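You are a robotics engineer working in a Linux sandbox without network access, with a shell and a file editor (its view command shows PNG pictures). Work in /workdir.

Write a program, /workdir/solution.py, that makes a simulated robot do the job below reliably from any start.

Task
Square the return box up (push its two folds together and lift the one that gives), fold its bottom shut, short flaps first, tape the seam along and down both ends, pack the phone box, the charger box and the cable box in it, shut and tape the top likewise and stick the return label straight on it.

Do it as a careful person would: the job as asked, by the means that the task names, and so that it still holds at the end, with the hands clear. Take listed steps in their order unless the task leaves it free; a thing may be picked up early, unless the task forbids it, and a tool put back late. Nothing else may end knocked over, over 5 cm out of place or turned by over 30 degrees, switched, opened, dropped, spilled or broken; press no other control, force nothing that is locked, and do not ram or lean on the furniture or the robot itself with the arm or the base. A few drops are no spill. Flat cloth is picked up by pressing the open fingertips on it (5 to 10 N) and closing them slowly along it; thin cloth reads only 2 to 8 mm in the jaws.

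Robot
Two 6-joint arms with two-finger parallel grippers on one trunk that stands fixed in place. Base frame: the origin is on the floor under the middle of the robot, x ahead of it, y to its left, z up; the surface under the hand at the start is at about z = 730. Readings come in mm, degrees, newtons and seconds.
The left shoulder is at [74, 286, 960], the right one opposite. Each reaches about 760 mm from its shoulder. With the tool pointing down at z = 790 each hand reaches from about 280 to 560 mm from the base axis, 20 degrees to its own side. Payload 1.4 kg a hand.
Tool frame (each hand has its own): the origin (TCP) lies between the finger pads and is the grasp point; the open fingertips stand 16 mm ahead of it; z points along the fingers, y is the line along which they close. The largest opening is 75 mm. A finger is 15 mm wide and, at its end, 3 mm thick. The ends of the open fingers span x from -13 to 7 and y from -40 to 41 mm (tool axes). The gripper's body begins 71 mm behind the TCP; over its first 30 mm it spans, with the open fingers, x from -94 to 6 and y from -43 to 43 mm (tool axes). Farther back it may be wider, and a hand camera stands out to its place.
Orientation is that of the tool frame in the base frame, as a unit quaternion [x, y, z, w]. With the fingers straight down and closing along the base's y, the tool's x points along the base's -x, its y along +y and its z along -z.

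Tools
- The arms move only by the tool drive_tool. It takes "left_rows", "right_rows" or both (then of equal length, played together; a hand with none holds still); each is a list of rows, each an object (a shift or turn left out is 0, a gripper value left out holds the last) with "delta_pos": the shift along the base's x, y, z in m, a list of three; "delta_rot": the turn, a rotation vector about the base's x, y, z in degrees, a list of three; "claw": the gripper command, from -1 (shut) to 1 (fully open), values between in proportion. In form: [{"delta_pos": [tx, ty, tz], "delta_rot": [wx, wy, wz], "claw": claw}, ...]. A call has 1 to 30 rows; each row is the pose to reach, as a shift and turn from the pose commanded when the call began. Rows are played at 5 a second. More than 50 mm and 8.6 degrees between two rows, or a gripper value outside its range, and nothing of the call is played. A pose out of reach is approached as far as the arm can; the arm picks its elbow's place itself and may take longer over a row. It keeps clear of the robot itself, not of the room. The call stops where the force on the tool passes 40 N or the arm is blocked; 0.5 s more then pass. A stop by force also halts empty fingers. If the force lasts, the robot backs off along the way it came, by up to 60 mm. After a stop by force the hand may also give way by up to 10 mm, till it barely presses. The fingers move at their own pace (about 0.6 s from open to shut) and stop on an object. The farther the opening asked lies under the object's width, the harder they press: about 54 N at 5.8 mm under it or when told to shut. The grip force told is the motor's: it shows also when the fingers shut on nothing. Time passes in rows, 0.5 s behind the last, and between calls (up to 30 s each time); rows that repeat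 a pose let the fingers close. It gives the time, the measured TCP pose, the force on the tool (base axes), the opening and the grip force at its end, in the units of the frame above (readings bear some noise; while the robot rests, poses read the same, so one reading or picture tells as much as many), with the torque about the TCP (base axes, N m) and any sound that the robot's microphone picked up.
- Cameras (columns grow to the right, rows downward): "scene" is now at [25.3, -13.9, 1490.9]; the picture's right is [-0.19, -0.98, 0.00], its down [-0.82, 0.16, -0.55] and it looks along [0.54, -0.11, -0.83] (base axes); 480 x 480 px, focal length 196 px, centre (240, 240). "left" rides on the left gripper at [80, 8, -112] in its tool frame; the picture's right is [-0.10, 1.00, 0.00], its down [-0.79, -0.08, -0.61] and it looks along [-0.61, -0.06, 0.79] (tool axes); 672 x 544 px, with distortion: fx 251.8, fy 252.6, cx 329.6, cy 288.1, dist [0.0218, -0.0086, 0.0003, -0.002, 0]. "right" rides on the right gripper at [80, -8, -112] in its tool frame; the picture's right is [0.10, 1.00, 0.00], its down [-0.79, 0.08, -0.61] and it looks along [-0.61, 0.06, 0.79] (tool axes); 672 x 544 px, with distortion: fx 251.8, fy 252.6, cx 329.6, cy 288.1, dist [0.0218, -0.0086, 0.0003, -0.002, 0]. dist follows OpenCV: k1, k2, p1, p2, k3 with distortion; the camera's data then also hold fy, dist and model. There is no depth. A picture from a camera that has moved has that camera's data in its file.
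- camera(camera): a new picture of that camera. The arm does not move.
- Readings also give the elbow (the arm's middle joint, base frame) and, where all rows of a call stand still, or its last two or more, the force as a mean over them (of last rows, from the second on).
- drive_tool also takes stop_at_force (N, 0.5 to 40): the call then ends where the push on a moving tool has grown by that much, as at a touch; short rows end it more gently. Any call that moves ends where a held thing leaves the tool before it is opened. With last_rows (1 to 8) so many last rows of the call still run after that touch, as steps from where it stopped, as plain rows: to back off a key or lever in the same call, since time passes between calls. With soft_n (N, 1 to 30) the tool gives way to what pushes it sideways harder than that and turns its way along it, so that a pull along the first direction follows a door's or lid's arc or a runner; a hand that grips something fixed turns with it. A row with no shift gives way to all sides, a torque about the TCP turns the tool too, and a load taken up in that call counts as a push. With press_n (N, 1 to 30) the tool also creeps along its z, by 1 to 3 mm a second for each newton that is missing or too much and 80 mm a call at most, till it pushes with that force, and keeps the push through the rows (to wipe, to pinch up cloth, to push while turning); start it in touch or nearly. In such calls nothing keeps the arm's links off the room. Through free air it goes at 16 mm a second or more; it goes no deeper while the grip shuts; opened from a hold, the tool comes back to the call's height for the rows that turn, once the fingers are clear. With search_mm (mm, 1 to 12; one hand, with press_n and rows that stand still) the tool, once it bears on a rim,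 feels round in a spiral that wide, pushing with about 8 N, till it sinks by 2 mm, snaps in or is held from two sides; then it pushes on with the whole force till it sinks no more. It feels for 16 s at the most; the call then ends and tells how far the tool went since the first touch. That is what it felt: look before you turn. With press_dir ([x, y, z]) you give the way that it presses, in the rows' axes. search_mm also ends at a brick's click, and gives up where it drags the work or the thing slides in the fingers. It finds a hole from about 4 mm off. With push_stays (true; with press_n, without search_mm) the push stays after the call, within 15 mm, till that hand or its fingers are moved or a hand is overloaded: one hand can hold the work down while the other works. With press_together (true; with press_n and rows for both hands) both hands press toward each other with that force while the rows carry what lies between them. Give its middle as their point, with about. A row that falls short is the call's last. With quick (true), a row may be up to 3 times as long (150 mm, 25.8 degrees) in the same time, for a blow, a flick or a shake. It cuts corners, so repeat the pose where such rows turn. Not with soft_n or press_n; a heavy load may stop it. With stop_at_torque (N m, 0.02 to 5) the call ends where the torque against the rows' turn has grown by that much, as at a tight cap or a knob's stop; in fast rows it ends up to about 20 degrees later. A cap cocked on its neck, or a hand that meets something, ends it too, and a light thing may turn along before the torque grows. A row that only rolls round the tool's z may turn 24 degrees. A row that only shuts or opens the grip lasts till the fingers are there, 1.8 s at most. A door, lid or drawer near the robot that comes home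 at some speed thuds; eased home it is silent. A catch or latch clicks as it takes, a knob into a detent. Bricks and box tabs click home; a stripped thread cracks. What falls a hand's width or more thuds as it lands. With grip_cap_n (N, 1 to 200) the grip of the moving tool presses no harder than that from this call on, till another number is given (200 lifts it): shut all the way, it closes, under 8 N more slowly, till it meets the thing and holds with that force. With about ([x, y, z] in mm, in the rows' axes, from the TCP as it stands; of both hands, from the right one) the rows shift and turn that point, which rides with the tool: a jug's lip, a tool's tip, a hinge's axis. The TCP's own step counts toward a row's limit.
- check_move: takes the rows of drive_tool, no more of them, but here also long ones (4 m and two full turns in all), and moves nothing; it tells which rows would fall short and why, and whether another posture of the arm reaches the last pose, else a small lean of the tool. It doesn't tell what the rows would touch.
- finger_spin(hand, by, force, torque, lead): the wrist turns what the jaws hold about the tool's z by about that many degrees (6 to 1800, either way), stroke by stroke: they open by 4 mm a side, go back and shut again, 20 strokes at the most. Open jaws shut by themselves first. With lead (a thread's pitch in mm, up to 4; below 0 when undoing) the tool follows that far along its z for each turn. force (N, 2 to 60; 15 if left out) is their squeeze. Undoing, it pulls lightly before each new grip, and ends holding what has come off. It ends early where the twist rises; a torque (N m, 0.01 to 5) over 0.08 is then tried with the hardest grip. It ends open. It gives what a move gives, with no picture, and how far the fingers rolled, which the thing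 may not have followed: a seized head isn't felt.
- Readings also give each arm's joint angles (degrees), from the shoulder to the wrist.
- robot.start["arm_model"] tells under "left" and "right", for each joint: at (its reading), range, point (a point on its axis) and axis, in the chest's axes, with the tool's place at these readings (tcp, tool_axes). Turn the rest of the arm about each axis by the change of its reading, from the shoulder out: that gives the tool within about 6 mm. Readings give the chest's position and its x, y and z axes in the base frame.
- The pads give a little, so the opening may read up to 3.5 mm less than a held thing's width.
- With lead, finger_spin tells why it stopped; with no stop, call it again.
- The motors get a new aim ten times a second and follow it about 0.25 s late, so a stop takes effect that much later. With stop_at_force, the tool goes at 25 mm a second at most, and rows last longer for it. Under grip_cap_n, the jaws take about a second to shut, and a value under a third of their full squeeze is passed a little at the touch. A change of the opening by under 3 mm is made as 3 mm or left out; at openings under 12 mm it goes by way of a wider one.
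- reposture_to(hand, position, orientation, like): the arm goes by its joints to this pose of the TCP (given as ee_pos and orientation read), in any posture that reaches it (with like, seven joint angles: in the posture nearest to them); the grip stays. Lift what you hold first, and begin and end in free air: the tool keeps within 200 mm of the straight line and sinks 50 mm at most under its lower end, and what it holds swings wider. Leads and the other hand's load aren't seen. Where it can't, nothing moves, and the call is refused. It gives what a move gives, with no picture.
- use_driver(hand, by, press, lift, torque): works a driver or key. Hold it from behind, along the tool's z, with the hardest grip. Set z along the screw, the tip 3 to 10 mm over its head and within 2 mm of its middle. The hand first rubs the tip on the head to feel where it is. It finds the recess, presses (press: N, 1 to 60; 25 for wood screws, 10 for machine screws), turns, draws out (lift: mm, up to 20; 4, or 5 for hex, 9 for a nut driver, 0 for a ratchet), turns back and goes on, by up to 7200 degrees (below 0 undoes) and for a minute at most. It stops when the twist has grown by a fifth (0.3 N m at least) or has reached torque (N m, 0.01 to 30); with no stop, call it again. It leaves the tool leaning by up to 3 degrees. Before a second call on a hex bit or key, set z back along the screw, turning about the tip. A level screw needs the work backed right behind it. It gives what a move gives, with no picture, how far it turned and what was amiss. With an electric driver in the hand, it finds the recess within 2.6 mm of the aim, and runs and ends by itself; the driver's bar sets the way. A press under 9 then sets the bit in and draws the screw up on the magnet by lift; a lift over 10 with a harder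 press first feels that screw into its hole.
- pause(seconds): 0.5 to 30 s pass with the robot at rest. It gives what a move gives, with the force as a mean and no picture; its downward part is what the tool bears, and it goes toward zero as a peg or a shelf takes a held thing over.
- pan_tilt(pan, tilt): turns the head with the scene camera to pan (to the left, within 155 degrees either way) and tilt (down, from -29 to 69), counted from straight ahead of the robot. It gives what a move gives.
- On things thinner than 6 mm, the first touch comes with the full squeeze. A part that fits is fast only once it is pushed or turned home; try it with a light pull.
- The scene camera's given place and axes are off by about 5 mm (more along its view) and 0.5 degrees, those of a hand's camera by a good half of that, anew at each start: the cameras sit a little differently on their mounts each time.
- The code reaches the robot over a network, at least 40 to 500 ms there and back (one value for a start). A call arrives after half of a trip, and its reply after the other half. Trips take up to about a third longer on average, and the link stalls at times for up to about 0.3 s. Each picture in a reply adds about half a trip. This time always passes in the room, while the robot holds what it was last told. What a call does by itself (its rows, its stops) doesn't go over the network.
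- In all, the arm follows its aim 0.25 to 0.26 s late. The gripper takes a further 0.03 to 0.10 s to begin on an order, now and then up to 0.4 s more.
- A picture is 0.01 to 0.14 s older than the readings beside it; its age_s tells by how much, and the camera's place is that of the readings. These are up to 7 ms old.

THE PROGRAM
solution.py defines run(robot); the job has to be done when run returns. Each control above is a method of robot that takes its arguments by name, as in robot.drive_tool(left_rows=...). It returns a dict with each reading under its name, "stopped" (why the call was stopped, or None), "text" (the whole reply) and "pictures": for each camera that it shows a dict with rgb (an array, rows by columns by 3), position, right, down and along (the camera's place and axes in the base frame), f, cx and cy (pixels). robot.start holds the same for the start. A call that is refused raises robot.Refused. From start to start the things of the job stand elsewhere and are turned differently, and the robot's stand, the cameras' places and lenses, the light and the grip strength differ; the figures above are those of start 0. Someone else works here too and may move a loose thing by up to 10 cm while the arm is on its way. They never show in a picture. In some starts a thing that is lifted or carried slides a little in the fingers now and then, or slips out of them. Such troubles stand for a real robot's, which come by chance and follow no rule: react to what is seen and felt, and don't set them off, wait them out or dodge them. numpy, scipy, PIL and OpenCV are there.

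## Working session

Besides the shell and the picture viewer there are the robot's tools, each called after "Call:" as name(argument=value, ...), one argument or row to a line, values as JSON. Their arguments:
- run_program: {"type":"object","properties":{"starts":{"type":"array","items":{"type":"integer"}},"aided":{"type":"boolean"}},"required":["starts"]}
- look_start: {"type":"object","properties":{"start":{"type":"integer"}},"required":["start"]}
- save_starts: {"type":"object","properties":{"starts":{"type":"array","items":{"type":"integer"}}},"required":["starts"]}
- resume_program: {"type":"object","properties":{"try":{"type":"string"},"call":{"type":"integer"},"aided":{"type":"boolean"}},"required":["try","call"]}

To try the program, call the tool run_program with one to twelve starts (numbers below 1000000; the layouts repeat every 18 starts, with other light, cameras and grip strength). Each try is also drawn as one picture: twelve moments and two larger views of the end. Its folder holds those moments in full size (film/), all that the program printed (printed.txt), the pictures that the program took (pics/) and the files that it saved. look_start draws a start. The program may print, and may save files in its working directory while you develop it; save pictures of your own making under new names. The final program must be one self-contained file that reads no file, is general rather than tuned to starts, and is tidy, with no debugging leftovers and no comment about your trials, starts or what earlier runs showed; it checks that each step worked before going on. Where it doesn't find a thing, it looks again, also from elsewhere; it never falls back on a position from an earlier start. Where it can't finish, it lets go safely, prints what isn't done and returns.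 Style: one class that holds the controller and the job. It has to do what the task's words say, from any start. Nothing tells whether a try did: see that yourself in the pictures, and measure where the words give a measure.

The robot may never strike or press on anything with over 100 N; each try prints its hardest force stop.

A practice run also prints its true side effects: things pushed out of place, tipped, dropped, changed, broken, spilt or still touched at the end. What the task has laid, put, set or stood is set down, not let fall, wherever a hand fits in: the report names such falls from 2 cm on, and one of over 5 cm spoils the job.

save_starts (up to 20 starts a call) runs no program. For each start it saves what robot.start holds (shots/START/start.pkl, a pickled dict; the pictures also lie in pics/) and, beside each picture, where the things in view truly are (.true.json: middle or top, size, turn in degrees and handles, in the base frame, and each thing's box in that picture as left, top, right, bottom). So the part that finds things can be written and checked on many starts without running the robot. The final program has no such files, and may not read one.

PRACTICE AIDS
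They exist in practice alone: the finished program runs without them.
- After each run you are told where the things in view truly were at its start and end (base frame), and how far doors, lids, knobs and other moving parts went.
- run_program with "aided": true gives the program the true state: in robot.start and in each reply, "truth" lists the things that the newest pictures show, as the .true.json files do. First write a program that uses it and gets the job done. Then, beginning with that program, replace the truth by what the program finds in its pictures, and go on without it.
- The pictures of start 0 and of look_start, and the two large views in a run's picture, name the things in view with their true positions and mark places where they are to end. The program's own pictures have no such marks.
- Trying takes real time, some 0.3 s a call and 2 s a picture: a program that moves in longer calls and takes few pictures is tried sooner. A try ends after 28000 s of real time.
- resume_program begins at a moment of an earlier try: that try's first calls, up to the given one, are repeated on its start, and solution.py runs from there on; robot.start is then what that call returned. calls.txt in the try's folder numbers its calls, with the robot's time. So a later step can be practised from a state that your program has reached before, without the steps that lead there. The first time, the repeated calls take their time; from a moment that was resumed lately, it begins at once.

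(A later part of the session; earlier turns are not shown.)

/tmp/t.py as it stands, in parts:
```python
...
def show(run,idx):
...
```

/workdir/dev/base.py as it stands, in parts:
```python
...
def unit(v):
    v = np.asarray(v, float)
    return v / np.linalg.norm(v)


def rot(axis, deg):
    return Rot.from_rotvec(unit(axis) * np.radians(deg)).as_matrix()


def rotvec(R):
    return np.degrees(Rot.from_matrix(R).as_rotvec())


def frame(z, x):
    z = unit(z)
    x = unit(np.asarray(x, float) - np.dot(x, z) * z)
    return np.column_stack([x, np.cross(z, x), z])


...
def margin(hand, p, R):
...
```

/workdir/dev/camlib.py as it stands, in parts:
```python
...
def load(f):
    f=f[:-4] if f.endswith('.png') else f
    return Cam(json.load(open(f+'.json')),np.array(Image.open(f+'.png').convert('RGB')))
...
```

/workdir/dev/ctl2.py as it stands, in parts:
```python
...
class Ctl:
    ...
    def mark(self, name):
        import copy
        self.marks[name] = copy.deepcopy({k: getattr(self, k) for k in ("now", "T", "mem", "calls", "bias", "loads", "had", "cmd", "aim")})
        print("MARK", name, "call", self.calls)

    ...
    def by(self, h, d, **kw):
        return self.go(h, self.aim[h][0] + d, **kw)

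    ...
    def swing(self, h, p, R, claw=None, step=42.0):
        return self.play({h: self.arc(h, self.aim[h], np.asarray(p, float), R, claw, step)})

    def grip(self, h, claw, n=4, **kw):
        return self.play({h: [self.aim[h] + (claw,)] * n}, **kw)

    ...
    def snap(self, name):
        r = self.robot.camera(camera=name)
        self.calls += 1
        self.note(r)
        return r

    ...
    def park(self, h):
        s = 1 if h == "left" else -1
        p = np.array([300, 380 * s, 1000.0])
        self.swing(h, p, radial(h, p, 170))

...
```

```bash
cd /workdir/dev; cat lib.py; cat e14.py; cat dry.py; cat lg.py; cat pr.sh; cat v.py
```

```text
def flat(c):
    t = c.T["return box"]
    u = dirn(t["yaw"])
    m = np.array(t["centre"]) + 70 * u; m[2] = 730
    return m, u

def wait(c, s):
    c.now = c.robot.pause(seconds=s); c.calls += 1

def square(c, upto=125):
    m, u = flat(c)
    t = np.radians(56)
    RL = frame(-Z * np.cos(t) + u * np.sin(t), -X)
    t = np.radians(48)
    RR = frame(-Z * np.cos(t) - u * np.sin(t), -X)
    A, B, C = m - 165 * u, m + 25 * u + 4 * Z, m + 165 * u
    w = 6
    low = TIP + [0, -w / 2 * np.sign(RR[2, 1]), 0]
    up = TIP + [0, (w / 2 + 2) * np.sign(RR[2, 1]), 0]
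    c.play({"left": c.line(c.aim["left"], *at(A - 20 * u + 40 * Z, RL), -1, n=4), "right": c.line(c.aim["right"], *at(C + 25 * u + 40 * Z, RR, low), w / 37.5 - 1, n=4)})
    c.both(at(A - 15 * u + 6 * Z, RL), at(C + 20 * u + 7 * Z, RR, low), step=15)
    c.both(at(A - 4 * u + 5 * Z, RL), at(C + 9 * u + 6 * Z, RR, low), step=6)
    c.both(at(A - 4 * u + 2 * Z, RL), at(C + 9 * u + 2 * Z, RR, low), step=6); c.show("touch")
    c.loads = {"left": [(TIP, -6 * u + 3 * Z)], "right": [(TIP, 6 * u + 1 * Z)]}
    c.both(c.aim["left"], c.aim["right"], n=4)
    def push(a, F):
        p = B + 140 * (u * np.cos(np.radians(a)) + Z * np.sin(np.radians(a)))
        d = unit(p - A - 4 * Z)
        c.loads = {"left": [(TIP, -F * (d @ u) * u + 2.5 * Z)], "right": [(up, F * d)]}
        c.both(c.aim["left"], at(p, RR, up), step=10, n=3); c.show("a%d" % a, ["right"], up)
    for a, F in ((12, 10), (15, 14), (30, 12), (50, 7), (70, 5), (90, 4), (108, 4)):
        push(a, F)
        if a == 30:
            c.state("a%d" % a)
            if c.T["left wall"]["now"] < 10: return False
    arc = lambda a: at(B + 140 * (u * np.cos(np.radians(a)) + Z * np.sin(np.radians(a))), RR, up)
    c.loads = {"left": [], "right": [(up, 8 * Z)]}
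    c.both(c.aim["left"], arc(110), n=4)
    c.go("left", c.aim["left"][0] - 100 * u + 10 * Z); c.by("left", -60 * u + 120 * Z)
    c.state("alone")
    for a, F in ((125, 6), (upto, 4), (125, 2), (105, 1), (95, 0)):
        c.loads["right"] = [(up, F * Z)]
        c.go("right", *arc(a), step=10, n=3); c.show("a%d" % a, ["right"], up)
        if a == upto: c.state("a%d" % a)
    c.by("right", 60 * u + 40 * Z, step=10)
    c.state("free")
    return True

def body(c):
    """middle of the tube and its axes: u along the long walls, w from front to back, v towards the top"""
    T = c.T
    f, b = np.array(T["return box"]["centre"]), np.array(T["back wall"]["centre"])
    return (f + b) / 2

def flip(c, m, u, deg, to, tilt=40, lift=40, F=5):
    """squeeze the end walls (u from the left hand to the right) and turn about u"""
    v = np.cross(Z, u)
    t = np.radians(tilt)
    w = 50
    def hands(p, a, gap):
        K = rot(-u, a)
        RL = K @ frame(u * np.cos(t) - Z * np.sin(t), Z)
        RR = frame(-u * np.cos(t) - Z * np.sin(t), -v)
        return at(p - (99 + gap) * u, RL, TIP), at(p + (99 + gap) * u, RR)
    a0, a1 = (-57, 33) if deg > 0 else (33, -57)
    L, R = hands(m + 60 * Z, a0, 60)
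    c.play({"left": c.arc("left", c.aim["left"], *L, w / 37.5 - 1), "right": c.arc("right", c.aim["right"], *R, -1)})
    c.both(*hands(m, a0, 25), step=25)
    c.both(*hands(m, a0, 3), step=8); c.show("near")
    c.loads = {"left": [(TIP, -F * u)], "right": [(TIP, F * u)]}
    c.both(*hands(m, a0, 3), n=4); c.show("held")
    top = (m + to) / 2; top[2] = max(m[2], to[2]) + lift
    c.state("held")
    c.both(*hands(np.r_[m[:2], m[2] + 30], a0, 3), step=5); c.show("up"); c.state("up")
    c.both(*hands(top, a0 * .7, 3), step=12, about=TIP)
    c.both(*hands(top, a1, 3), step=15, about=TIP); c.show("turned"); c.state("turned")
    c.both(*hands(to, a1, 3), step=8); c.show("down")
    c.loads = {h: [] for h in HANDS}
    c.both(*hands(to, a1, 3), n=4)
    c.both(*hands(to, a1, 30), step=10)
    c.both(*hands(to + 30 * Z, 0, 60))
    c.state("flipped")

START, RESUME = 7, ("015_start7", "flat")

def go(c, robot):
    out = []
    P = np.array([400, -80, 860.0])
    c.go("left", *at([400, 200, 900], frame([0, -1, -1], -X)), claw=1)
    c.swing("left", *c.look_pose("left", np.array([400, 200, 1000.0]), [400, -80, 930], up=Z, off=-10) if 0 else at([430, 150, 900], frame([0.2, -1, -.6], -X)))
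    for x, w in (([-1, 0, 0], 1), ([0, -1, 0], 1), ([0, -1, 0], -0.5)):
        c.swing("right", *at(P, frame(-Z, x)), w)
        c.grip("right", w)
        out.append((c.snap("left")["pictures"]["left"], c.pose("right"), c.pose("left"), c.read("left"), c.now["right_gripper_width"]))
    pickle.dump(out, open("grip.pkl", "wb"))
# kinematic stand-in: readings equal commands
import sys, pickle, runpy, os, io, contextlib
from base import *
class Fake:
    class Refused(Exception): pass
    def __init__(s,start):
        s.start=pickle.load(open(f'/workdir/shots/{start}/start.pkl','rb')); s.now=dict(s.start); s.now['truth']=[]; s.n=0; import json; s.start['truth']=json.load(open(f'/workdir/shots/{start}/pics/000_scene.true.json'))['things']
    def drive_tool(s,**k):
        s.now=dict(s.now); s.n+=1
        for h in HANDS:
            rows=k.get(h+'_rows')
            if rows:
                assert len(rows)<=30
                last=(np.zeros(3),np.eye(3))
                for r in rows:
                    cur=(np.array(r['delta_pos'])*1000,Rot.from_rotvec(np.radians(r['delta_rot'])).as_matrix())
                    assert np.linalg.norm(cur[0]-last[0])<50 and np.linalg.norm(rotvec(cur[1]@last[1].T))<8.6,(h,cur,last)
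                    last=cur
                s.now[h+'_ee_pos']=np.array(s.now[h+'_ee_pos'])+cur[0]
                s.now[h+'_orientation']=Rot.from_matrix(cur[1]@Rot.from_quat(s.now[h+'_orientation']).as_matrix()).as_quat()
        return s.now
    def camera(s,camera): return dict(pictures=s.start['pictures'],truth=[dict(name='return box',centre=[400,0,732],yaw=-90),dict(name='return box left wall',now=90),dict(name='return box back wall',now=90,centre=[400,0,872])] if  os.environ.get('FLAT') else [])
    def pause(s,seconds): return s.now
    def pan_tilt(s,**k): return s.now
os.chdir('/workdir/tmp'); f=Fake(int(sys.argv[1]))
with contextlib.redirect_stdout(io.StringIO()) as o:
    try: runpy.run_path('/workdir/solution.py')['run'](f); err=None
    except Exception as e:
        import traceback; err=traceback.format_exc()
print('calls',f.n,'OK' if not err else err[-700:])
import sys,pickle,glob
from base import *
d=sorted(glob.glob('/workdir/runs/*'))[-1] if len(sys.argv)<2 or sys.argv[1]=='-' else '/workdir/runs/'+sys.argv[1]
L=pickle.load(open(d+'/log.pkl','rb'))
def row(i,hs=HANDS):
    cmd,n=L[i]
    for h in hs:
        q=np.delete(n[h+'_joint angles'],2)
        print(i,'%.1f'%n['time'],h[0],np.round(n[h+'_ee_pos']),'q',q.round(0),'dq',(q-cmd[h]).round(1),'F',n[h+'_contact_force'],n[h+'_gripper_width'],'STOP' if n['stopped'] else '')
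if len(sys.argv)>3:
    for i in range(int(sys.argv[2]),int(sys.argv[3])): row(i,sys.argv[4:] or HANDS)
else:
    for i,(c,n) in enumerate(L):
        if n['stopped']:
            for k in range(max(0,i-3),min(i+2,len(L))): row(k,['right'] if 'right' in n['stopped'] else ['left'])
            print()
#!/bin/bash
d=$(ls -d /workdir/runs/* | tail -1); echo $d; cat $d/printed.txt | cut -c1-260; ls $d/pics | grep png | tr '\n' ' '; tail -1 $d/calls.txt; date
#!/usr/bin/env python3
# usage: v.py out.png scale [crop l,t,r,b] [rot] files...
import sys
from PIL import Image, ImageDraw
a=sys.argv[1:]; out=a.pop(0); s=float(a.pop(0)); crop=None; r=False; cols=None
while True:
    if a[0].count(',')==3: crop=tuple(map(int,a.pop(0).split(',')))
    elif a[0]=='rot': r=True; a.pop(0)
    elif a[0].startswith('cols='): cols=int(a.pop(0)[5:])
    else: break
ims=[]
for f in a:
    im=Image.open(f).convert('RGB')
    if crop: im=im.crop(crop)
    if r: im=im.rotate(180)
    im=im.resize((int(im.width*s),int(im.height*s)),Image.LANCZOS)
    ImageDraw.Draw(im).text((3,3),f.split('/')[-1],fill=(255,255,0))
    ims.append(im)
w=max(i.width for i in ims); h=max(i.height for i in ims)
cols=cols or max(1,min(len(ims),1700//w)); rows=-(-len(ims)//cols)
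W=Image.new('RGB',(cols*w,rows*h))
for k,i in enumerate(ims): W.paste(i,((k%cols)*w,(k//cols)*h))
W.save(out)
```

```bash
cd /workdir; cat dev/e7.py; cat dev/e13.py; cat dev/camlib.py; cat dev/edgefit.py | head -150
```

```text
START, RESUME = 7, None

def carry(c, h, name, to, yaw):
    t = c.T[name]
    p = np.array(t["centre"]); p[2] = 752
    tilt = 0 if name == "charger box" else 22
    R = max((frame(-Z, s * dirn(t["yaw"])) @ rot(Y, k * tilt) for s in (1, -1) for k in (1, -1)), key=lambda R: margin(h, p + 60 * Z, R))
    c.swing(h, p + 60 * Z, R, 1)
    c.go(h, p, step=25)
    c.grip(h, -1, 6, grip_cap_n=15); c.show(name, [h])
    c.go(h, p + 50 * Z)
    q = np.array([*to, 753])
    R2 = max((rot(Z, yaw - t["yaw"] + k) @ R for k in (0, 90, 180, 270)), key=lambda R: margin(h, q + 50 * Z, R))
    c.swing(h, q + 50 * Z, R2)
    c.go(h, q, step=15)
    c.grip(h, 1)
    c.go(h, q + 100 * Z)

def go(c, robot):
    c.park("right")
    carry(c, "left", "charger box", (300, 300), 0)
    carry(c, "left", "cable box", (500, 300), 0)
    c.state("cleared")
    m, u = flat(c)
    R = radial("right", m, 170)
    c.swing("right", *at(m + 60 * Z, R), -1)
    c.go("right", *at(m + 12 * Z, R), step=15)
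    c.loads["right"] = [(TIP, 4 * Z)]
    c.grip("right", None); c.show("press", ["right"])
    goal = np.array([400, -70, 730.0])
    c.go("right", *at(goal + 12 * Z, R), step=15); c.show("dragged", ["right"])
    c.loads["right"] = []
    c.by("right", 80 * Z)
    c.state("dragged")
    m, u = flat(c)
    P = lambda m, u, z: [at(m + s * 110 * u + z * Z, radial(h, m + s * 110 * u, 170)) for h, s in zip(HANDS, (-1, 1))]
    a, b = P(m, u, 60)
    c.play({"left": c.arc("left", c.aim["left"], *a, -1), "right": c.arc("right", c.aim["right"], *b, -1)})
    c.both(*P(m, u, 12), step=15)
    c.loads = {h: [(TIP, 4 * Z)] for h in HANDS}
    c.both(*P(m, u, 11), n=4); c.show("press")
    c.both(*P(goal, -Y, 11), step=8); c.show("turned")
    c.loads = {h: [] for h in HANDS}
    c.both(*P(goal, -Y, 70))
    c.state("turned")
    c.mark("flat")
    square(c)


def square(c):
    zl, zr = 2, 9
    m, u = flat(c)
    t = np.radians(58)
    RL = frame(-Z * np.cos(t) + u * np.sin(t), -X)
    t = np.radians(48)
    RR = frame(-Z * np.cos(t) - u * np.sin(t), -X)
    A, B, C = m - 165 * u, m + 25 * u + 4 * Z, m + 165 * u
    c.both(at(A - 20 * u + 60 * Z, RL), at(C + 20 * u + 60 * Z, RR), -1)
    c.both(at(A - 20 * u + zl * Z, RL), at(C + 20 * u + zr * Z, RR), step=15)
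    c.both(at(A - 2 * u + zl * Z, RL), at(C + 2 * u + zr * Z, RR), step=5); c.show("touch")
    def push(a, F):
        p = B + 140 * (u * np.cos(np.radians(a)) + Z * np.sin(np.radians(a)))
        d = unit(p - A - 4 * Z)
        c.loads = {"left": [(TIP, -F * (d @ u) * u)], "right": [(TIP, F * d)]}
        c.both(c.aim["left"], at(p, RR), step=10, n=3); c.show("a%d" % a, ["right"])
    push(2, 5)
    for a, F in ((12, 10), (15, 16), (30, 12), (50, 7), (70, 5), (90, 4), (110, 4)):
        push(a, F)
        c.state("a%d" % a)
    if c.T["left wall"]["now"] < 30: return
    c.mark("square")
    push(125, 4); c.state("a125"); c.show("", ["left"])
    c.snap("right"); c.snap("left")
    push(110, 2); c.state("a110")
    push(95, 0.5); c.state("a95")
    c.loads = {h: [] for h in HANDS}
    c.both((c.aim["left"][0] - 30 * u + 30 * Z, RL), (c.aim["right"][0] + 50 * u + 40 * Z, RR), step=10)
    c.state("free")
    wait(c, 10)
    c.state("later")
    c.mark("free")

START, RESUME = 7, ("019_start7", "squared")

def go(c, robot):
    m = body(c); u = dirn(c.T["return box"]["yaw"])
    flip(c, m, u, 90, np.r_[m[:2], 846], F=10)
    c.mark("standing")
    c.snap("left"); c.snap("right")
import json, numpy as np, cv2
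from PIL import Image
from base import *
class Cam:
    def __init__(s,d,rgb=None):
        s.p=np.array(d['position'],float); M=np.column_stack([d['right'],d['down'],d['along']]).astype(float)
        u,_,v=np.linalg.svd(M); s.R=u@v
        s.K=np.array([[d['f'],0,d['cx']],[0,d.get('fy',d['f']),d['cy']],[0,0,1.]]); s.dist=np.array(d.get('dist',np.zeros(5)),float)
        s.rgb=d.get('rgb') if rgb is None else rgb
    def proj(s,P):
        P=np.asarray(P,float); q=(P.reshape(-1,3)-s.p)@s.R
        z=np.maximum(q[:,2],1e-3); x=q[:,0]/z; y=q[:,1]/z; r2=np.minimum(x*x+y*y,4.0); k1,k2,p1,p2,k3=s.dist
        g=1+k1*r2+k2*r2*r2
        u=x*g+2*p1*x*y+p2*(r2+2*x*x); v=y*g+p1*(r2+2*y*y)+2*p2*x*y
        return np.stack([u*s.K[0,0]+s.K[0,2],v*s.K[1,1]+s.K[1,2]],-1).reshape(P.shape[:-1]+(2,))
    def ray(s,uv):
        uv=np.asarray(uv,float); n=cv2.undistortPoints(uv.reshape(-1,1,2),s.K,s.dist).reshape(-1,2)
        d=np.c_[n,np.ones(len(n))]@s.R.T
        return (d/np.linalg.norm(d,axis=1,keepdims=True)).reshape(uv.shape[:-1]+(3,))
    def onz(s,uv,z):
        d=s.ray(uv); return s.p+d*((z-s.p[2])/d[...,2:3])
    def ortho(s,z,xr,yr,res=1.0):
        xs=np.arange(xr[1],xr[0],-res); ys=np.arange(yr[1],yr[0],-res)
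        G=np.stack(list(np.meshgrid(xs,ys,indexing='ij'))+[np.full((len(xs),len(ys)),z)],-1)
        m=s.proj(G).astype(np.float32)
        return cv2.remap(s.rgb,m[...,0],m[...,1],cv2.INTER_CUBIC)
def load(f):
    f=f[:-4] if f.endswith('.png') else f
    return Cam(json.load(open(f+'.json')),np.array(Image.open(f+'.png').convert('RGB')))
def grid(im,xr,yr,res,step=50):
    im=im.copy()
    for x in range(int(np.ceil(xr[0]/step))*step,int(xr[1]),step):
        r=int((xr[1]-x)/res); im[r,::3]=(255,255,0); cv2.putText(im,str(x),(2,r-2),0,0.4,(255,255,0),1)
    for y in range(int(np.ceil(yr[0]/step))*step,int(yr[1]),step):
        c=min(int((yr[1]-y)/res),im.shape[1]-1); im[::3,c]=(255,255,0); cv2.putText(im,str(y),(c+2,12),0,0.4,(255,255,0),1)
    return im
def save(im,f='/workdir/tmp/a.png'): Image.fromarray(im).save(f)
from camlib import *
import copy, pickle
from scipy.ndimage import map_coordinates
GRIP=np.array([(262,245),(272,245),(272,385),(392,385),(392,250),(408,250),(500,340),(560,390),(470,544),(200,544),(112,390),(170,330)])
def gmask():
    m=np.zeros((544,672),np.uint8); cv2.fillPoly(m,[GRIP],1); return cv2.dilate(m,np.ones((15,15)))>0
GM=gmask()
def cuboid_edges(c,size,yaw,eye):
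    R=rot(Z,yaw); h=np.array(size)/2; E=[]
    vis=lambda a,s:(R[:,a]*s)@(eye-(c+R[:,a]*s*h[a]))>0
    for a in range(3):
        b,d=(a+1)%3,(a+2)%3
        for sb in(-1,1):
            for sd in(-1,1):
                if vis(b,sb)!=vis(d,sd):
                    m=c+R[:,b]*sb*h[b]+R[:,d]*sd*h[d]; E.append((m-R[:,a]*h[a],m+R[:,a]*h[a]))
    return E
def samples(E,step=6):
    P=[];D=[]
    for a,b in E:
        L=np.linalg.norm(b-a); n=max(2,int(L/step))
        for t in (np.arange(n)+.5)/n*.86+.07: P.append(a+(b-a)*t); D.append((b-a)/L)
    return np.array(P),np.array(D)
def grads(rgb,s=1.0):
    f=np.sqrt(rgb.astype(np.float32)+8); f=cv2.GaussianBlur(f,(0,0),s)
    g=f.mean(2,keepdims=True); f=g+2.0*(f-g)
    return cv2.Sobel(f,-1,1,0)/8,cv2.Sobel(f,-1,0,1)/8
def resp(G,uv,n):
    u=uv[...,0].astype(np.float32); v=uv[...,1].astype(np.float32)
    gx=cv2.remap(G[0],u,v,cv2.INTER_LINEAR); gy=cv2.remap(G[1],u,v,cv2.INTER_LINEAR)
    return np.linalg.norm(gx*n[:,None,0:1]+gy*n[:,None,1:2],axis=-1)
def moved(cam,x):
    c=copy.copy(cam); c.R=Rot.from_rotvec(np.radians(x[:3])).as_matrix()@cam.R; c.p=cam.p+x[3:6]; return c
def normals(c,P,D):
    uv=c.proj(P); t=c.proj(P+D)-uv; t/=np.linalg.norm(t,axis=1,keepdims=True)+1e-9
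    ok=(uv[:,0]>5)&(uv[:,0]<666)&(uv[:,1]>5)&(uv[:,1]<538)&((P-c.p)@c.R[:,2]>30)
    ok[ok]=~GM[uv[ok,1].astype(int),uv[ok,0].astype(int)]
    return uv,np.c_[-t[:,1],t[:,0]],ok
def fitcam(cam,P,D,x0=None):
    G=grads(cam.rgb); G2=grads(cam.rgb,2.5); x=np.zeros(6) if x0 is None else x0.copy()
    if x0 is None:
        uv,n,ok=normals(cam,P,D); a=np.arange(-7,7.1,.7)
        C=[cam.R@[i,j,k] for i in a for j in a for k in(-4,-2,0,2,4)]
        Q=P[ok][::2]
        U=np.stack([moved(cam,np.r_[w,0,0,0]).proj(Q) for w in C],1)
        x[:3]=C[np.minimum(resp(G2,U,n[ok][::2]),.5).sum(0).argmax()]
    for rng in(12,9,6,4,3,2.5,2.5):
        c=moved(cam,x); uv,n,ok=normals(c,P,D); s=np.arange(-rng,rng+.01,.25)
        r=resp(G,uv[:,None]+n[:,None]*s[None,:,None],n); k=(r*np.exp(-.5*(s/rng)**2)).argmax(1); d=s[k]; ok&=r.max(1)>.15
        J=np.stack([((moved(cam,x+e*1e-2).proj(P)-uv)*n).sum(1)/1e-2 for e in np.eye(6)],1)
        dx=np.zeros(6); pr=np.diag([.01]*3+[.003]*3)
        for it in range(8):
            w=ok/(1+((d-J@dx)/(rng/4))**2)**2
            H=J.T@(J*w[:,None])+pr; dx=np.linalg.solve(H,J.T@(w*d)-pr@x)
        x=x+dx
    return x,ok.sum(),(np.abs(d-J@dx)[ok]<1).mean(),np.sqrt(np.diag(np.linalg.inv(H))),H
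def scene_edges(T,eye):
    E=[]
    for n in('phone box','charger box','cable box','return label'):
        t=T[n]; sz=np.array(t['size']); sz[2]=max(sz[2],.2); E+=cuboid_edges(np.array(t['centre']),sz,t['yaw'],eye)
    t=T['return box front bottom flap']; a=np.array(T['return box left wall']['centre']); b=np.array(T['return box back wall']['centre'])
    u=b-a; u[2]=0; u=unit(u); v=np.cross(Z,u); c=a+u*95; c[2]=735.5
    E+=cuboid_edges(c,[330,231,9],np.degrees(np.arctan2(u[1],u[0])),eye)
    return E
if __name__=='__main__':
    out={}
    for s in(6,7):
        log,sc,tr=pickle.load(open(f'/workdir/runs/005_start{s}/log.pkl','rb')); T={t['name']:t for l in log for t in l['truth']}
        ims=[]; out[s]=[]
        for l in log:
            cam=Cam(l['pic']); P,D=samples(scene_edges(T,cam.p)); x,n,inl,sd,H=fitcam(cam,P,D)
            h=l['h']; p=np.array(l['now'][h+'_ee_pos']); R=Rot.from_quat(l['now'][h+'_orientation']).as_matrix()
            c=moved(cam,x); dp=c.p+c.R@cam.R.T@(p-cam.p)-p
            q=np.delete(l['now'][h+'_joint angles'],2)
            print(s,h[0],q.round(0),'rot tool',(R.T@x[:3]).round(1),'dTCP',dp.round(0),n,round(inl,2))
            out[s].append(dict(h=h,q=q,p=p,R=R,x=x,dp=dp,inl=inl,H=H,cam=(cam.p,cam.R),cmd=l['cmd'],F=l['now'][h+'_contact_force']))
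            im=cam.rgb.copy()
            for u in np.clip(c.proj(P),-5,999): cv2.circle(im,(int(round(u[0])),int(round(u[1]))),1,(255,0,0),-1)
            ims.append(im[:400])
        save(np.vstack([np.hstack(ims[0:2]),np.hstack(ims[24:26])]),f'/workdir/tmp/fit{s}.png')
    pickle.dump(out,open('/workdir/tmp/camfit.pkl','wb'))
```

View /workdir/start0/pics/000_scene.png

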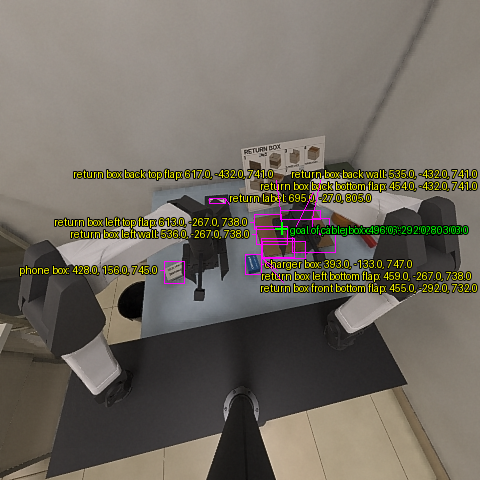

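```bash
cd /workdir/dev; python3 - <<'E'
import pickle
from base import *
m=pickle.load(open('/workdir/runs/019_start7/marks.pkl','rb'))['squared']
for k,v in m['T'].items(): print(k,{a:b for a,b in v.items() if a not in('name','box')})
print(m['aim'])
E
```

```text
return box {'centre': [418.0, 27.0, 732.0], 'size': [190.0, 91.0, 4.0], 'yaw': -93.0, 'tilt': 0, 'foot_top_z': [730.0, 733.0]}
phone box {'centre': [645.0, 193.0, 745.0], 'size': [138.0, 58.0, 30.0], 'yaw': 156.0, 'tilt': 0, 'foot_top_z': [730.0, 760.0]}
inside {'top': [378.0, 30.0, 803.0], 'size': [178.0, 128.0], 'yaw': -93.0}
charger box {'centre': [302.0, 298.0, 747.0], 'size': [70.0, 50.0, 34.0], 'yaw': 0.0, 'tilt': 0, 'foot_top_z': [730.0, 764.0]}
cable box {'centre': [503.0, 304.0, 743.0], 'size': [85.0, 46.0, 26.0], 'yaw': 89.0, 'tilt': 0, 'foot_top_z': [730.0, 756.0]}
return label {'centre': [647.0, 22.0, 805.0], 'size': [76.0, 114.0, 0.0], 'yaw': -92.0, 'tilt': 0, 'foot_top_z': [804.0, 806.0]}
front bottom flap {'centre': [336.0, 32.0, 732.0], 'handles': [[311.0, 64.0, 732.0]], 'moves': 'turns', 'axis': [0.06, 1.0, 0.0], 'pivot': [372.0, 30.0, 732.0], 'now': 0.1, 'shut_open': [90.0, 0.0]}
left bottom flap {'centre': [346.0, 123.0, 804.0], 'handles': [[318.0, 123.0, 826.0]], 'moves': 'turns', 'axis': [-0.01, -0.08, 1.0], 'pivot': [381.0, 121.0, 804.0], 'now': 0.0, 'shut_open': [90.0, 0.0]}
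back bottom flap {'centre': [336.0, 21.0, 875.0], 'handles': [[307.0, -8.0, 875.0]], 'moves': 'turns', 'axis': [-0.06, -1.0, 0.0], 'pivot': [371.0, 18.0, 875.0], 'now': 0.0, 'shut_open': [90.0, 0.0]}
left wall {'centre': [423.0, 118.0, 804.0], 'moves': 'turns', 'axis': [-1.0, 0.06, 0.0], 'pivot': [423.0, 111.0, 873.0], 'now': 85.2, 'shut_open': [90.0, 0.0]}
back wall {'centre': [417.0, 16.0, 875.0], 'moves': 'turns', 'axis': [-1.0, 0.06, 0.0], 'pivot': [411.0, -79.0, 873.0], 'now': 94.8, 'shut_open': [90.0, 0.0]}
left top flap {'centre': [500.0, 113.0, 804.0], 'handles': [[528.0, 112.0, 804.0]], 'moves': 'turns', 'axis': [0.01, 0.08, -1.0], 'pivot': [465.0, 116.0, 804.0], 'now': 0.0, 'shut_open': [90.0, 0.0]}
front top flap {'centre': [499.0, 22.0, 732.0], 'handles': [[526.0, 21.0, 732.0]], 'moves': 'turns', 'axis': [-0.06, -1.0, 0.0], 'pivot': [463.0, 24.0, 732.0], 'now': 0.1, 'shut_open': [90.0, 0.0]}
back top flap {'centre': [498.0, 11.0, 875.0], 'handles': [[525.0, 9.0, 875.0]], 'moves': 'turns', 'axis': [0.06, 1.0, 0.0], 'pivot': [462.0, 13.0, 875.0], 'now': 0.0, 'shut_open': [90.0, 0.0]}
label feeder {'centre': [673.0, 21.0, 767.0], 'size': [120.0, 118.0, 75.0], 'yaw': -92.0, 'tilt': 0, 'foot_top_z': [730.0, 805.0]}
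red tape gun {'centre': [504.0, -579.0, 759.0], 'size': [307.0, 125.0, 58.0], 'yaw': -5.0, 'tilt': 0, 'foot_top_z': [730.0, 788.0], 'handles': [[410.0, -587.0, 759.0]]}
box leaflet {'centre': [776.0, -274.0, 863.0], 'size': [420.0, 193.0, 265.0], 'yaw': -89.0, 'tilt': 0, 'foot_top_z': [730.0, 995.0]}
right bottom flap {'centre': [334.0, -70.0, 803.0], 'handles': [[307.0, -67.0, 781.0]], 'moves': 'turns', 'axis': [0.01, 0.08, -1.0], 'pivot': [370.0, -73.0, 803.0], 'now': 0.0, 'shut_open': [90.0, 0.0]}
right wall {'centre': [413.0, -28.0, 784.0], 'moves': 'turns', 'axis': [-1.0, 0.07, 0.0], 'pivot': [410.0, -76.0, 733.0], 'now': 135.0, 'shut_open': [90.0, 0.0]}
right top flap {'centre': [490.0, -33.0, 784.0], 'handles': [[517.0, -35.0, 784.0]], 'moves': 'turns', 'axis': [0.05, 0.71, 0.71], 'pivot': [454.0, -31.0, 784.0], 'now': -0.0, 'shut_open': [90.0, 0.0]}
{'left': (array([421.25, 261.  , 871.02]), array([[-1.  , -0.  , -0.04],
       [ 0.04,  0.56, -0.83],
       [ 0.02, -0.83, -0.56]])), 'right': (array([ 398.91, -168.74,  920.38]), array([[-1.  , -0.  ,  0.04],
       [ 0.03,  0.67,  0.74],
       [-0.03,  0.74, -0.67]]))}
```

```bash
cd /workdir/dev; cat >> lib.py <<'E'

LOCAL = {"return box": (0, 0, -72), "back wall": (0, 0, 72), "left wall": (-97, 0, 0), "right wall": (97, 0, 0)}
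for _e, _s in (("bottom", -1), ("top", 1)):
    LOCAL.update({"front %s flap" % _e: (0, 46 * _s, -72), "back %s flap" % _e: (0, 46 * _s, 72), "left %s flap" % _e: (-97, 42 * _s, 0), "right %s flap" % _e: (97, 42 * _s, 0)})

def boxpose(c, tag="", cam="scene"):
    """centre and axes (u left->right, v bottom->top, w front->back) from a new picture's truth"""
    old, c.T = c.T, {}
    c.snap(cam)
    T = c.T; c.T = {**old, **T}
    names = [n for n in LOCAL if n in T]
    if len(names) < 3:
        print(tag, "box not seen", names); return c.mem.get("box", (np.array([420, 0, 804.0]), np.array([-Y, X, Z]).T))
    A = np.array([LOCAL[n] for n in names], float); B = np.array([T[n]["pivot" if "flap" in n else "centre"] for n in names], float)
    K = Rot.align_vectors(B - B.mean(0), A - A.mean(0))[0].as_matrix()
    m = B.mean(0) - K @ A.mean(0)
    g = lambda n: "%d" % round(T[n]["now"]) if n in T else "?"
    print(tag, "#%d" % c.calls, m.round(0), "u az %.0f el %.0f v %s" % (np.degrees(np.arctan2(K[1, 0], K[0, 0])), np.degrees(np.arcsin(K[2, 0])), K[:, 1].round(2)), "walls", g("left wall"), g("back wall"), g("right wall"),
          "bot lrfb", *[g(s + " bottom flap") for s in ("left", "right", "front", "back")], "top", *[g(s + " top flap") for s in ("left", "right", "front", "back")])
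    c.mem["box"] = m, K
    return m, K
E
cat > e15.py <<'E'

START, RESUME = 7, ("019_start7", "squared")

def go(c, robot):
    c.park("left"); c.park("right")
    m, K = boxpose(c, "start")
    u = unit(K[:, 0] * [1, 1, 0]); K = np.column_stack([u, np.cross(Z, u), Z]); m[2] = 804
    t = np.radians(48)
    Rb = frame([0, np.cos(t), -np.sin(t)], [0, 0, -1])
    pb = np.array([97, -97, 8.0])
    p, R = m + K @ pb, K @ Rb
    c.swing("right", p - 70 * R[:, 2] + 30 * Z, R, 0.2)
    c.go("right", p - 40 * R[:, 2]); c.snap("right")
    c.go("right", p, step=15); c.show("in", ["right"], np.zeros(3))
    c.grip("right", -1, 6, grip_cap_n=30); c.show("grip", ["right"], np.zeros(3))
    boxpose(c, "held")
    to = np.array([420, -30, 0.0])
    for a in (15, 30, 45, 60, 75, 90):
        s = a / 90
        Ka = rot(Z, -55 * s) @ rot(-u, a) @ K
        ma = m + (to - m) * s
        ma[2] = 731 + 116 * np.sin(np.radians(a)) + 74 * np.cos(np.radians(a))
        c.loads["right"] = [(np.zeros(3), -0.7 * Z)]
        c.go("right", ma + Ka @ pb, Ka @ Rb, step=20, turn=5)
        boxpose(c, "a%d" % a)
    c.loads["right"] = []
    c.grip("right", 0)
    c.by("right", -60 * c.aim["right"][1][:, 2])
    c.park("right")
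    boxpose(c, "free")
    c.mark("standing")
E
FLAT=1 ./mk e15.py
```

```text
calls 2 recent call last):
  File "/workdir/dev/dry.py", line 27, in <module>
    try: runpy.run_path('/workdir/solution.py')['run'](f); err=None
         ~~~~~~~~~~~~~~~~~~~~~~~~~~~~~~~~~~~~~~~~~~~~~^^^
  File "/workdir/solution.py", line 322, in run
    go(c, robot)
    ~~^^^^^^^^^^
  File "/workdir/solution.py", line 434, in go
    m, K = boxpose(c, "start")
           ~~~~~~~^^^^^^^^^^^^
  File "/workdir/solution.py", line 421, in boxpose
    A = np.array([LOCAL[n] for n in names], float); B = np.array([T[n]["pivot" if "flap" in n else "centre"] for n in names], float)
                                                                  ~~~~^^^^^^^^^^^^^^^^^^^^^^^^^^^^^^^^^^^^^^
KeyError: 'centre'
```

```bash
cd /workdir/dev; sed -i 's/    names = \[n for n in LOCAL if n in T\]/    names = [n for n in LOCAL if n in T and "centre" in T[n]]/' lib.py; ./mk e15.py
```

```text
calls 13 tion.py", line 456, in go
    c.by("right", -60 * c.aim["right"][1][:, 2])
    ~~~~^^^^^^^^^^^^^^^^^^^^^^^^^^^^^^^^^^^^^^^^
  File "/workdir/solution.py", line 271, in by
    return self.go(h, self.aim[h][0] + d, **kw)
           ~~~~~~~^^^^^^^^^^^^^^^^^^^^^^^^^^^^^
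  File "/workdir/solution.py", line 268, in go
    return self.play({h: self.line(self.aim[h], p, R, claw, step, turn, n, about)}, **kw)
           ~~~~~~~~~^^^^^^^^^^^^^^^^^^^^^^^^^^^^^^^^^^^^^^^^^^^^^^^^^^^^^^^^^^^^^^^^^^^^^
  File "/workdir/solution.py", line 198, in play
    raise RuntimeError("out of reach %s %s %s" % (h, p, q))
RuntimeError: out of reach right [ 370.71 -128.72  984.15] [ 6.58 39.01 73.18 95.67 49.19 51.03]
```

```bash
cd /workdir/dev; python3 - <<'E'
from base import *
for tt in (35,42,48):
  for psi in (-40,-55,-70,-90):
    row=[]
    for to in ((400,0),(400,-60),(440,0),(440,-60)):
        m=np.array([430,0,804.]);u=-Y;K=np.column_stack([u,np.cross(Z,u),Z])
        t=np.radians(tt);Rb=frame([0,np.cos(t),-np.sin(t)],[0,0,-1]);pb=np.array([97,-97,8.0])
        mm=[]
        for a in (0,15,30,45,60,75,90):
            s=a/90;Ka=rot(Z,psi*s)@rot(-u,a)@K;ma=m+(np.r_[to,0]-m)*s;ma[2]=731+116*np.sin(np.radians(a))+74*np.cos(np.radians(a))
            mm.append(margin('right',ma+Ka@pb,Ka@Rb))
        mm.append(margin('right',ma+Ka@(pb-45*Rb[:,2]),Ka@Rb))
        row.append('%4.0f %4.0f %4.0f'%(mm[0],min(mm[:-1]),mm[-1]))
    print(tt,psi,' | '.join(row))
E
```

```text
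35 -40   25    2  -10 |   25   -0  -12 |   25   -7  -23 |   25   -8  -23
35 -55   25   12    7 |   25   11    2 |   25    7    1 |   25    7   -3
35 -70   25   14   24 |   25   16   17 |   25   12   19 |   25   14   14
35 -90   25  -11   -6 |   25    1    7 |   25   -7   -2 |   25    5   10
42 -40   30   -2  -15 |   30   -5  -17 |   30  -12  -35 |   30  -14  -31
42 -55   30   10    5 |   30    9   -1 |   30    5   -2 |   30    4   -7
42 -70   30   15   25 |   30   15   16 |   30   12   21 |   30   13   13
42 -90   30  -11   -5 |   30    2   10 |   30   -7   -1 |   30    5   13
48 -40   35   -7  -20 |   35   -9  -22 |   35  -18  -99 |   35  -19  -99
48 -55   35    9    3 |   35    6   -4 |   35    3   -5 |   35    2  -10
48 -70   35   14   26 |   35   14   15 |   35   11   21 |   35   11   12
48 -90   35  -13   -5 |   35    2   12 |   35   -8   -1 |   35    5   14
```

```bash
cd /workdir/dev; sed -i 's/-55 \* s/-70 * s/; s/np.array(\[420, -30, 0.0\])/np.array([400, -20, 0.0])/' e15.py; ./mk e15.py
```

```text
calls 15 OK
```

Call:
resume_program(
  try="019_start7",
  call=56,
  aided=true,
)

```text
start 7: the program ran to its end; ended at 136 s after 25 calls; force stops 0; side effects: none; picture: runs/022_start7/film.png
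truly, at the start (base frame, mm): return box middle [505.0, -211.0, 732.0], turned -106.0 degrees; phone box middle [645.0, 193.0, 745.0], turned 156.0 degrees; return box inside top [467.0, -199.0, 803.0], turned -106.0 degrees; charger box middle [359.0, 53.0, 747.0], turned -37.0 degrees; cable box middle [525.0, 16.0, 743.0], turned -146.0 degrees; return label middle [647.0, 22.0, 805.0], turned -92.0 degrees; return box front bottom flap middle [427.0, -188.0, 732.0], turned to 0.0 degrees (shut 90.0, open 0.0); return box left bottom flap middle [438.0, -165.0, 738.0], turned to 0.0 degrees (shut 90.0, open 0.0); return box back bottom flap middle [388.0, -322.0, 741.0], turned to 0.0 degrees (shut 90.0, open 0.0); return box left wall middle [512.0, -187.0, 738.0], turned to 2.0 degrees (shut 90.0, open 0.0); return box back wall middle [466.0, -345.0, 741.0], turned to 178.0 degrees (shut 90.0, open 0.0); return box left top flap middle [587.0, -209.0, 738.0], turned to 0.0 degrees (shut 90.0, open 0.0); return box front top flap middle [583.0, -234.0, 732.0], turned to 0.0 degrees (shut 90.0, open 0.0); return box back top flap middle [544.0, -368.0, 741.0], turned to 0.0 degrees (shut 90.0, open 0.0); label feeder middle [673.0, 21.0, 767.0], turned -92.0 degrees
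truly, at the end (base frame, mm): return box middle [421.0, 28.0, 732.0], turned -93.0 degrees; phone box middle [645.0, 193.0, 745.0], turned 156.0 degrees; charger box middle [302.0, 298.0, 747.0], turned 0.0 degrees; cable box middle [503.0, 304.0, 743.0], turned 89.0 degrees; return label middle [647.0, 22.0, 805.0], turned -92.0 degrees; return box left bottom flap middle [348.0, 122.0, 804.0], turned to 0.0 degrees (shut 90.0, open 0.0); return box left wall middle [425.0, 118.0, 804.0], turned to 84.4 degrees (shut 90.0, open 0.0); return box back bottom flap middle [339.0, 18.0, 874.0], turned to 1.4 degrees (shut 90.0, open 0.0); return box left top flap middle [502.0, 114.0, 804.0], turned to 0.0 degrees (shut 90.0, open 0.0); return box right bottom flap middle [338.0, -72.0, 803.0], turned to 0.0 degrees (shut 90.0, open 0.0); return box back wall middle [420.0, 15.0, 875.0], turned to 95.6 degrees (shut 90.0, open 0.0); return box right wall middle [416.0, -75.0, 803.0], turned to 84.4 degrees (shut 90.0, open 0.0); red tape gun middle [504.0, -579.0, 759.0], turned -5.0 degrees; return box right top flap middle [493.0, -79.0, 803.0], turned to -0.0 degrees (shut 90.0, open 0.0); return box back top flap middle [501.0, 11.0, 875.0], turned to 0.0 degrees (shut 90.0, open 0.0); return box front bottom flap middle [340.0, 32.0, 732.0], turned to 0.1 degrees (shut 90.0, open 0.0)
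truly, parts that move: return box front bottom flap turns from 90 (shut) to 0 (open) degrees: 0 at the start, 0 to 0.1 on the way, 0.1 at the end; return box left bottom flap turns from 90 (shut) to 0 (open) degrees: 0 at the start, 0 to 0 on the way, 0 at the end; return box back bottom flap turns from 90 (shut) to 0 (open) degrees: 0 at the start, 0 to 1.5 on the way, 1.4 at the end; return box left wall turns from 90 (shut) to 0 (open) degrees: 2 at the start, 2 to 85.2 on the way, 84.4 at the end; return box back wall turns from 90 (shut) to 0 (open) degrees: 178 at the start, 94.8 to 178 on the way, 95.6 at the end; return box left top flap turns from 90 (shut) to 0 (open) degrees: 0 at the start, 0 to 0 on the way, 0 at the end; return box front top flap turns from 90 (shut) to 0 (open) degrees: 0 at the start, 0 to 0.1 on the way, 0.1 at the end; return box back top flap turns from 90 (shut) to 0 (open) degrees: 0 at the start, 0 to 0 on the way, 0 at the end
start #59 [417.  21. 803.] u az -93 el -1 v [ 1.   -0.06  0.  ] walls 85 95 85 bot lrfb 0 0 ? 0 top 0 0 ? 0
in r [287. -66. 847.] err [-27.   4.  35.] F [-29.9  -7.6  44. ] w 45.0
grip r [287. -68. 844.] err [-27.   3.  32.] F [-28.5  -7.   42.2] w 0.0
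held #65 [420.  21. 804.] u az -93 el -2 v [ 1.   -0.05  0.  ] walls 84 96 84 bot lrfb 0 0 0 1 top ? 0 0 0
a15 #67 [420.  21. 804.] u az -93 el -2 v [ 1.   -0.05  0.  ] walls 84 96 84 bot lrfb 0 0 0 1 top ? 0 0 0
a30 #69 [420.  21. 803.] u az -93 el -2 v [ 1.   -0.05 -0.  ] walls 84 96 84 bot lrfb 0 0 0 1 top 0 0 ? 0
a45 #71 [420.  21. 803.] u az -93 el -2 v [ 1.   -0.05 -0.  ] walls 84 96 84 bot lrfb 0 0 0 1 top 0 0 ? 0
a60 #73 [420.  21. 803.] u az -93 el -2 v [ 1.   -0.05 -0.  ] walls 84 96 84 bot lrfb 0 0 0 1 top 0 0 ? 0
a75 #75 [420.  21. 803.] u az -93 el -2 v [ 1.   -0.05 -0.  ] walls 84 96 84 bot lrfb 0 0 0 1 top 0 0 ? 0
a90 #77 [420.  21. 803.] u az -93 el -2 v [ 1.   -0.05 -0.  ] walls 84 96 84 bot lrfb 0 0 0 1 top 0 0 ? 0
free #81 [420.  20. 803.] u az -93 el -2 v [ 1.   -0.05 -0.  ] walls 84 96 84 bot lrfb 0 0 ? 1 top 0 0 ? 0
MARK standing call 81
```

```bash
cd /workdir; ls runs/022_start7/pics | grep png | tr '\n' ' '; ls runs/022_start7/film; python3 dev/lg.py - 2 6 right; sed -n 58,66p runs/022_start7/calls.txt | cut -c1-250
```

```text
077_scene.png 080_scene.png 083_right.png 087_scene.png 089_scene.png 091_scene.png 093_scene.png 095_scene.png 097_scene.png 099_scene.png 103_scene.png 00_102s.png
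01_103s.png
02_108s.png
03_117s.png
04_117s.png
05_119s.png
06_123s.png
07_125s.png
08_127s.png
09_129s.png
10_136s.png
11_136s.png
2 111.0 r [268. -66. 894.] q [ 62.  -1. 130.  29. 127.  57.] dq [-0.3 -0.4 -0.3  0.1 -0.8 -0.6] F [0.8, -0.6, 0.6] 45.0 
3 112.2 r [285. -66. 846.] q [ 58.   7. 135.  14. 126.  54.] dq [ 0.5 -1.  -0.6  1.3  0.   0.3] F [-1.0, 0.7, 1.2] 45.0 
4 113.6 r [286. -66. 845.] q [ 58.   7. 135.  14. 126.  54.] dq [ 4.9 -8.  -0.9 11.5  2.   5.3] F [-0.8, 0.7, 1.3] 45.0 
5 117.0 r [286. -68. 842.] q [ 58.   7. 136.  13. 126.  54.] dq [ 4.7 -7.7 -0.5 11.   1.9  5. ] F [-0.6, -0.2, -0.3] 0.0 
58 107.9 s drive_tool
59 108.2 s camera
60 111.0 s drive_tool
61 112.2 s drive_tool
62 112.5 s camera
63 113.6 s drive_tool
64 117.0 s drive_tool
65 117.2 s camera
66 118.9 s drive_tool
```

View /workdir/runs/022_start7/film.png

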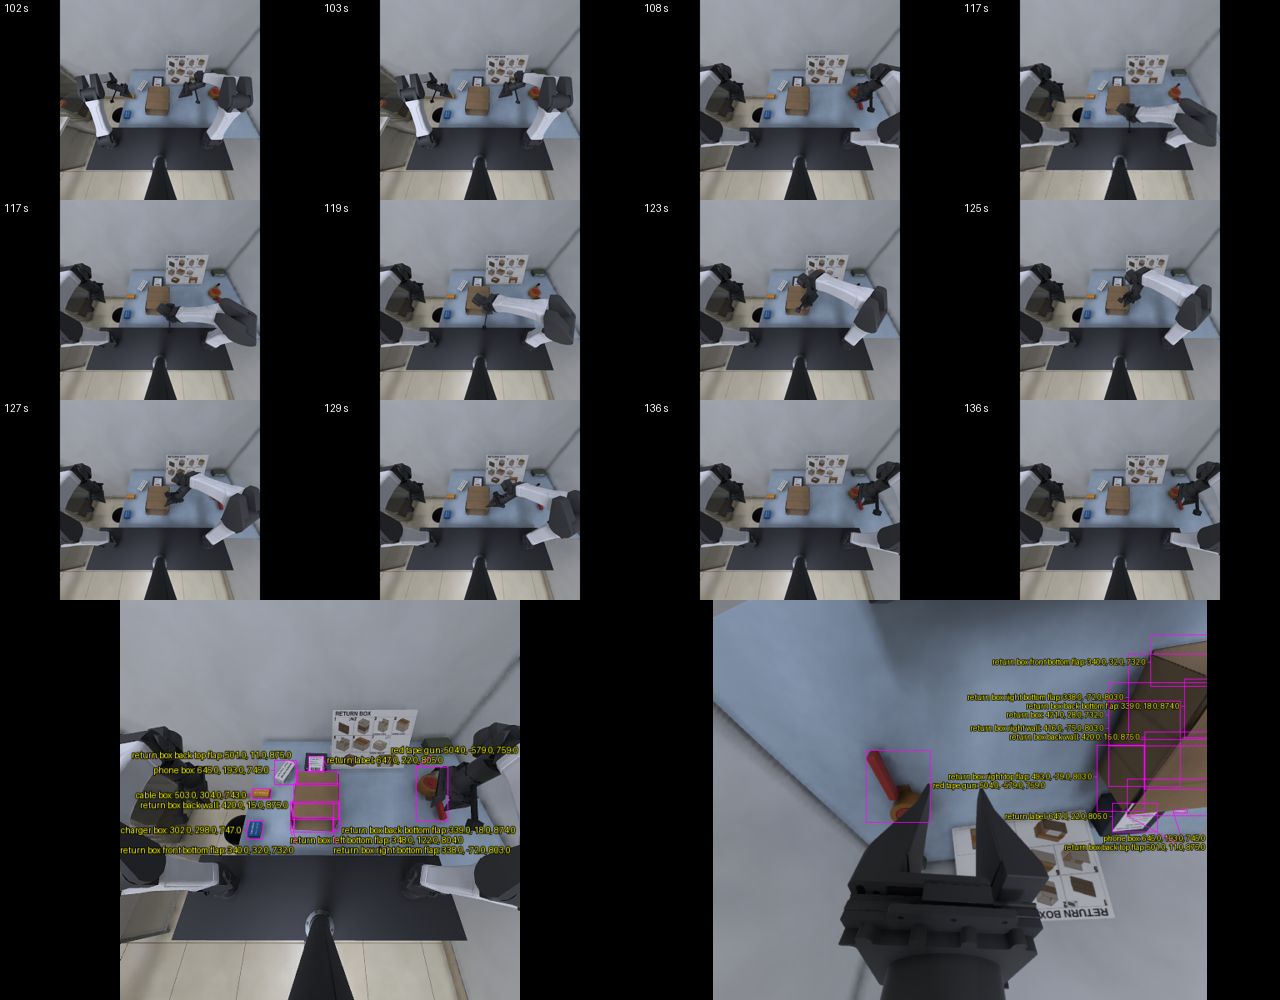

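```bash
cd /workdir/dev; cat >> lib.py <<'E'

def can(c, h, *poses):
    p0, R0 = c.cmd[h]
    rows = [{"delta_pos": ((p - p0) / 1000).tolist(), "delta_rot": rotvec(R @ R0.T).tolist()} for p, R in poses]
    r = c.robot.check_move(**{h + "_rows": rows}); c.calls += 1
    return r
E
cat > e16.py <<'E'

START, RESUME = 7, ("022_start7", "standing")

def go(c, robot):
    t = np.radians(48)
    R = frame([np.cos(t), 0, -np.sin(t)], -Z)
    r = can(c, "right", (np.array([400, -70, 900.0]), R), (np.array([314, -70, 812.0]), R))
    print({k: v for k, v in r.items() if k not in ("pictures", "truth")})
    for tt in (20, 35, 48, 65, 90):
        t = np.radians(tt)
        R = frame([np.cos(t), 0, -np.sin(t)], [-1, 0, -1])
        for z in (780, 830, 900):
            r = can(c, "right", (np.array([450, -70, z + 0.0]), R), (np.array([200, -70, z + 0.0]), R))
            print(tt, z, r["text"][:200].replace("\n", " "))
E
cat base.py ctl2.py lib.py e16.py > ../solution.py
```

```text
(no output)
```

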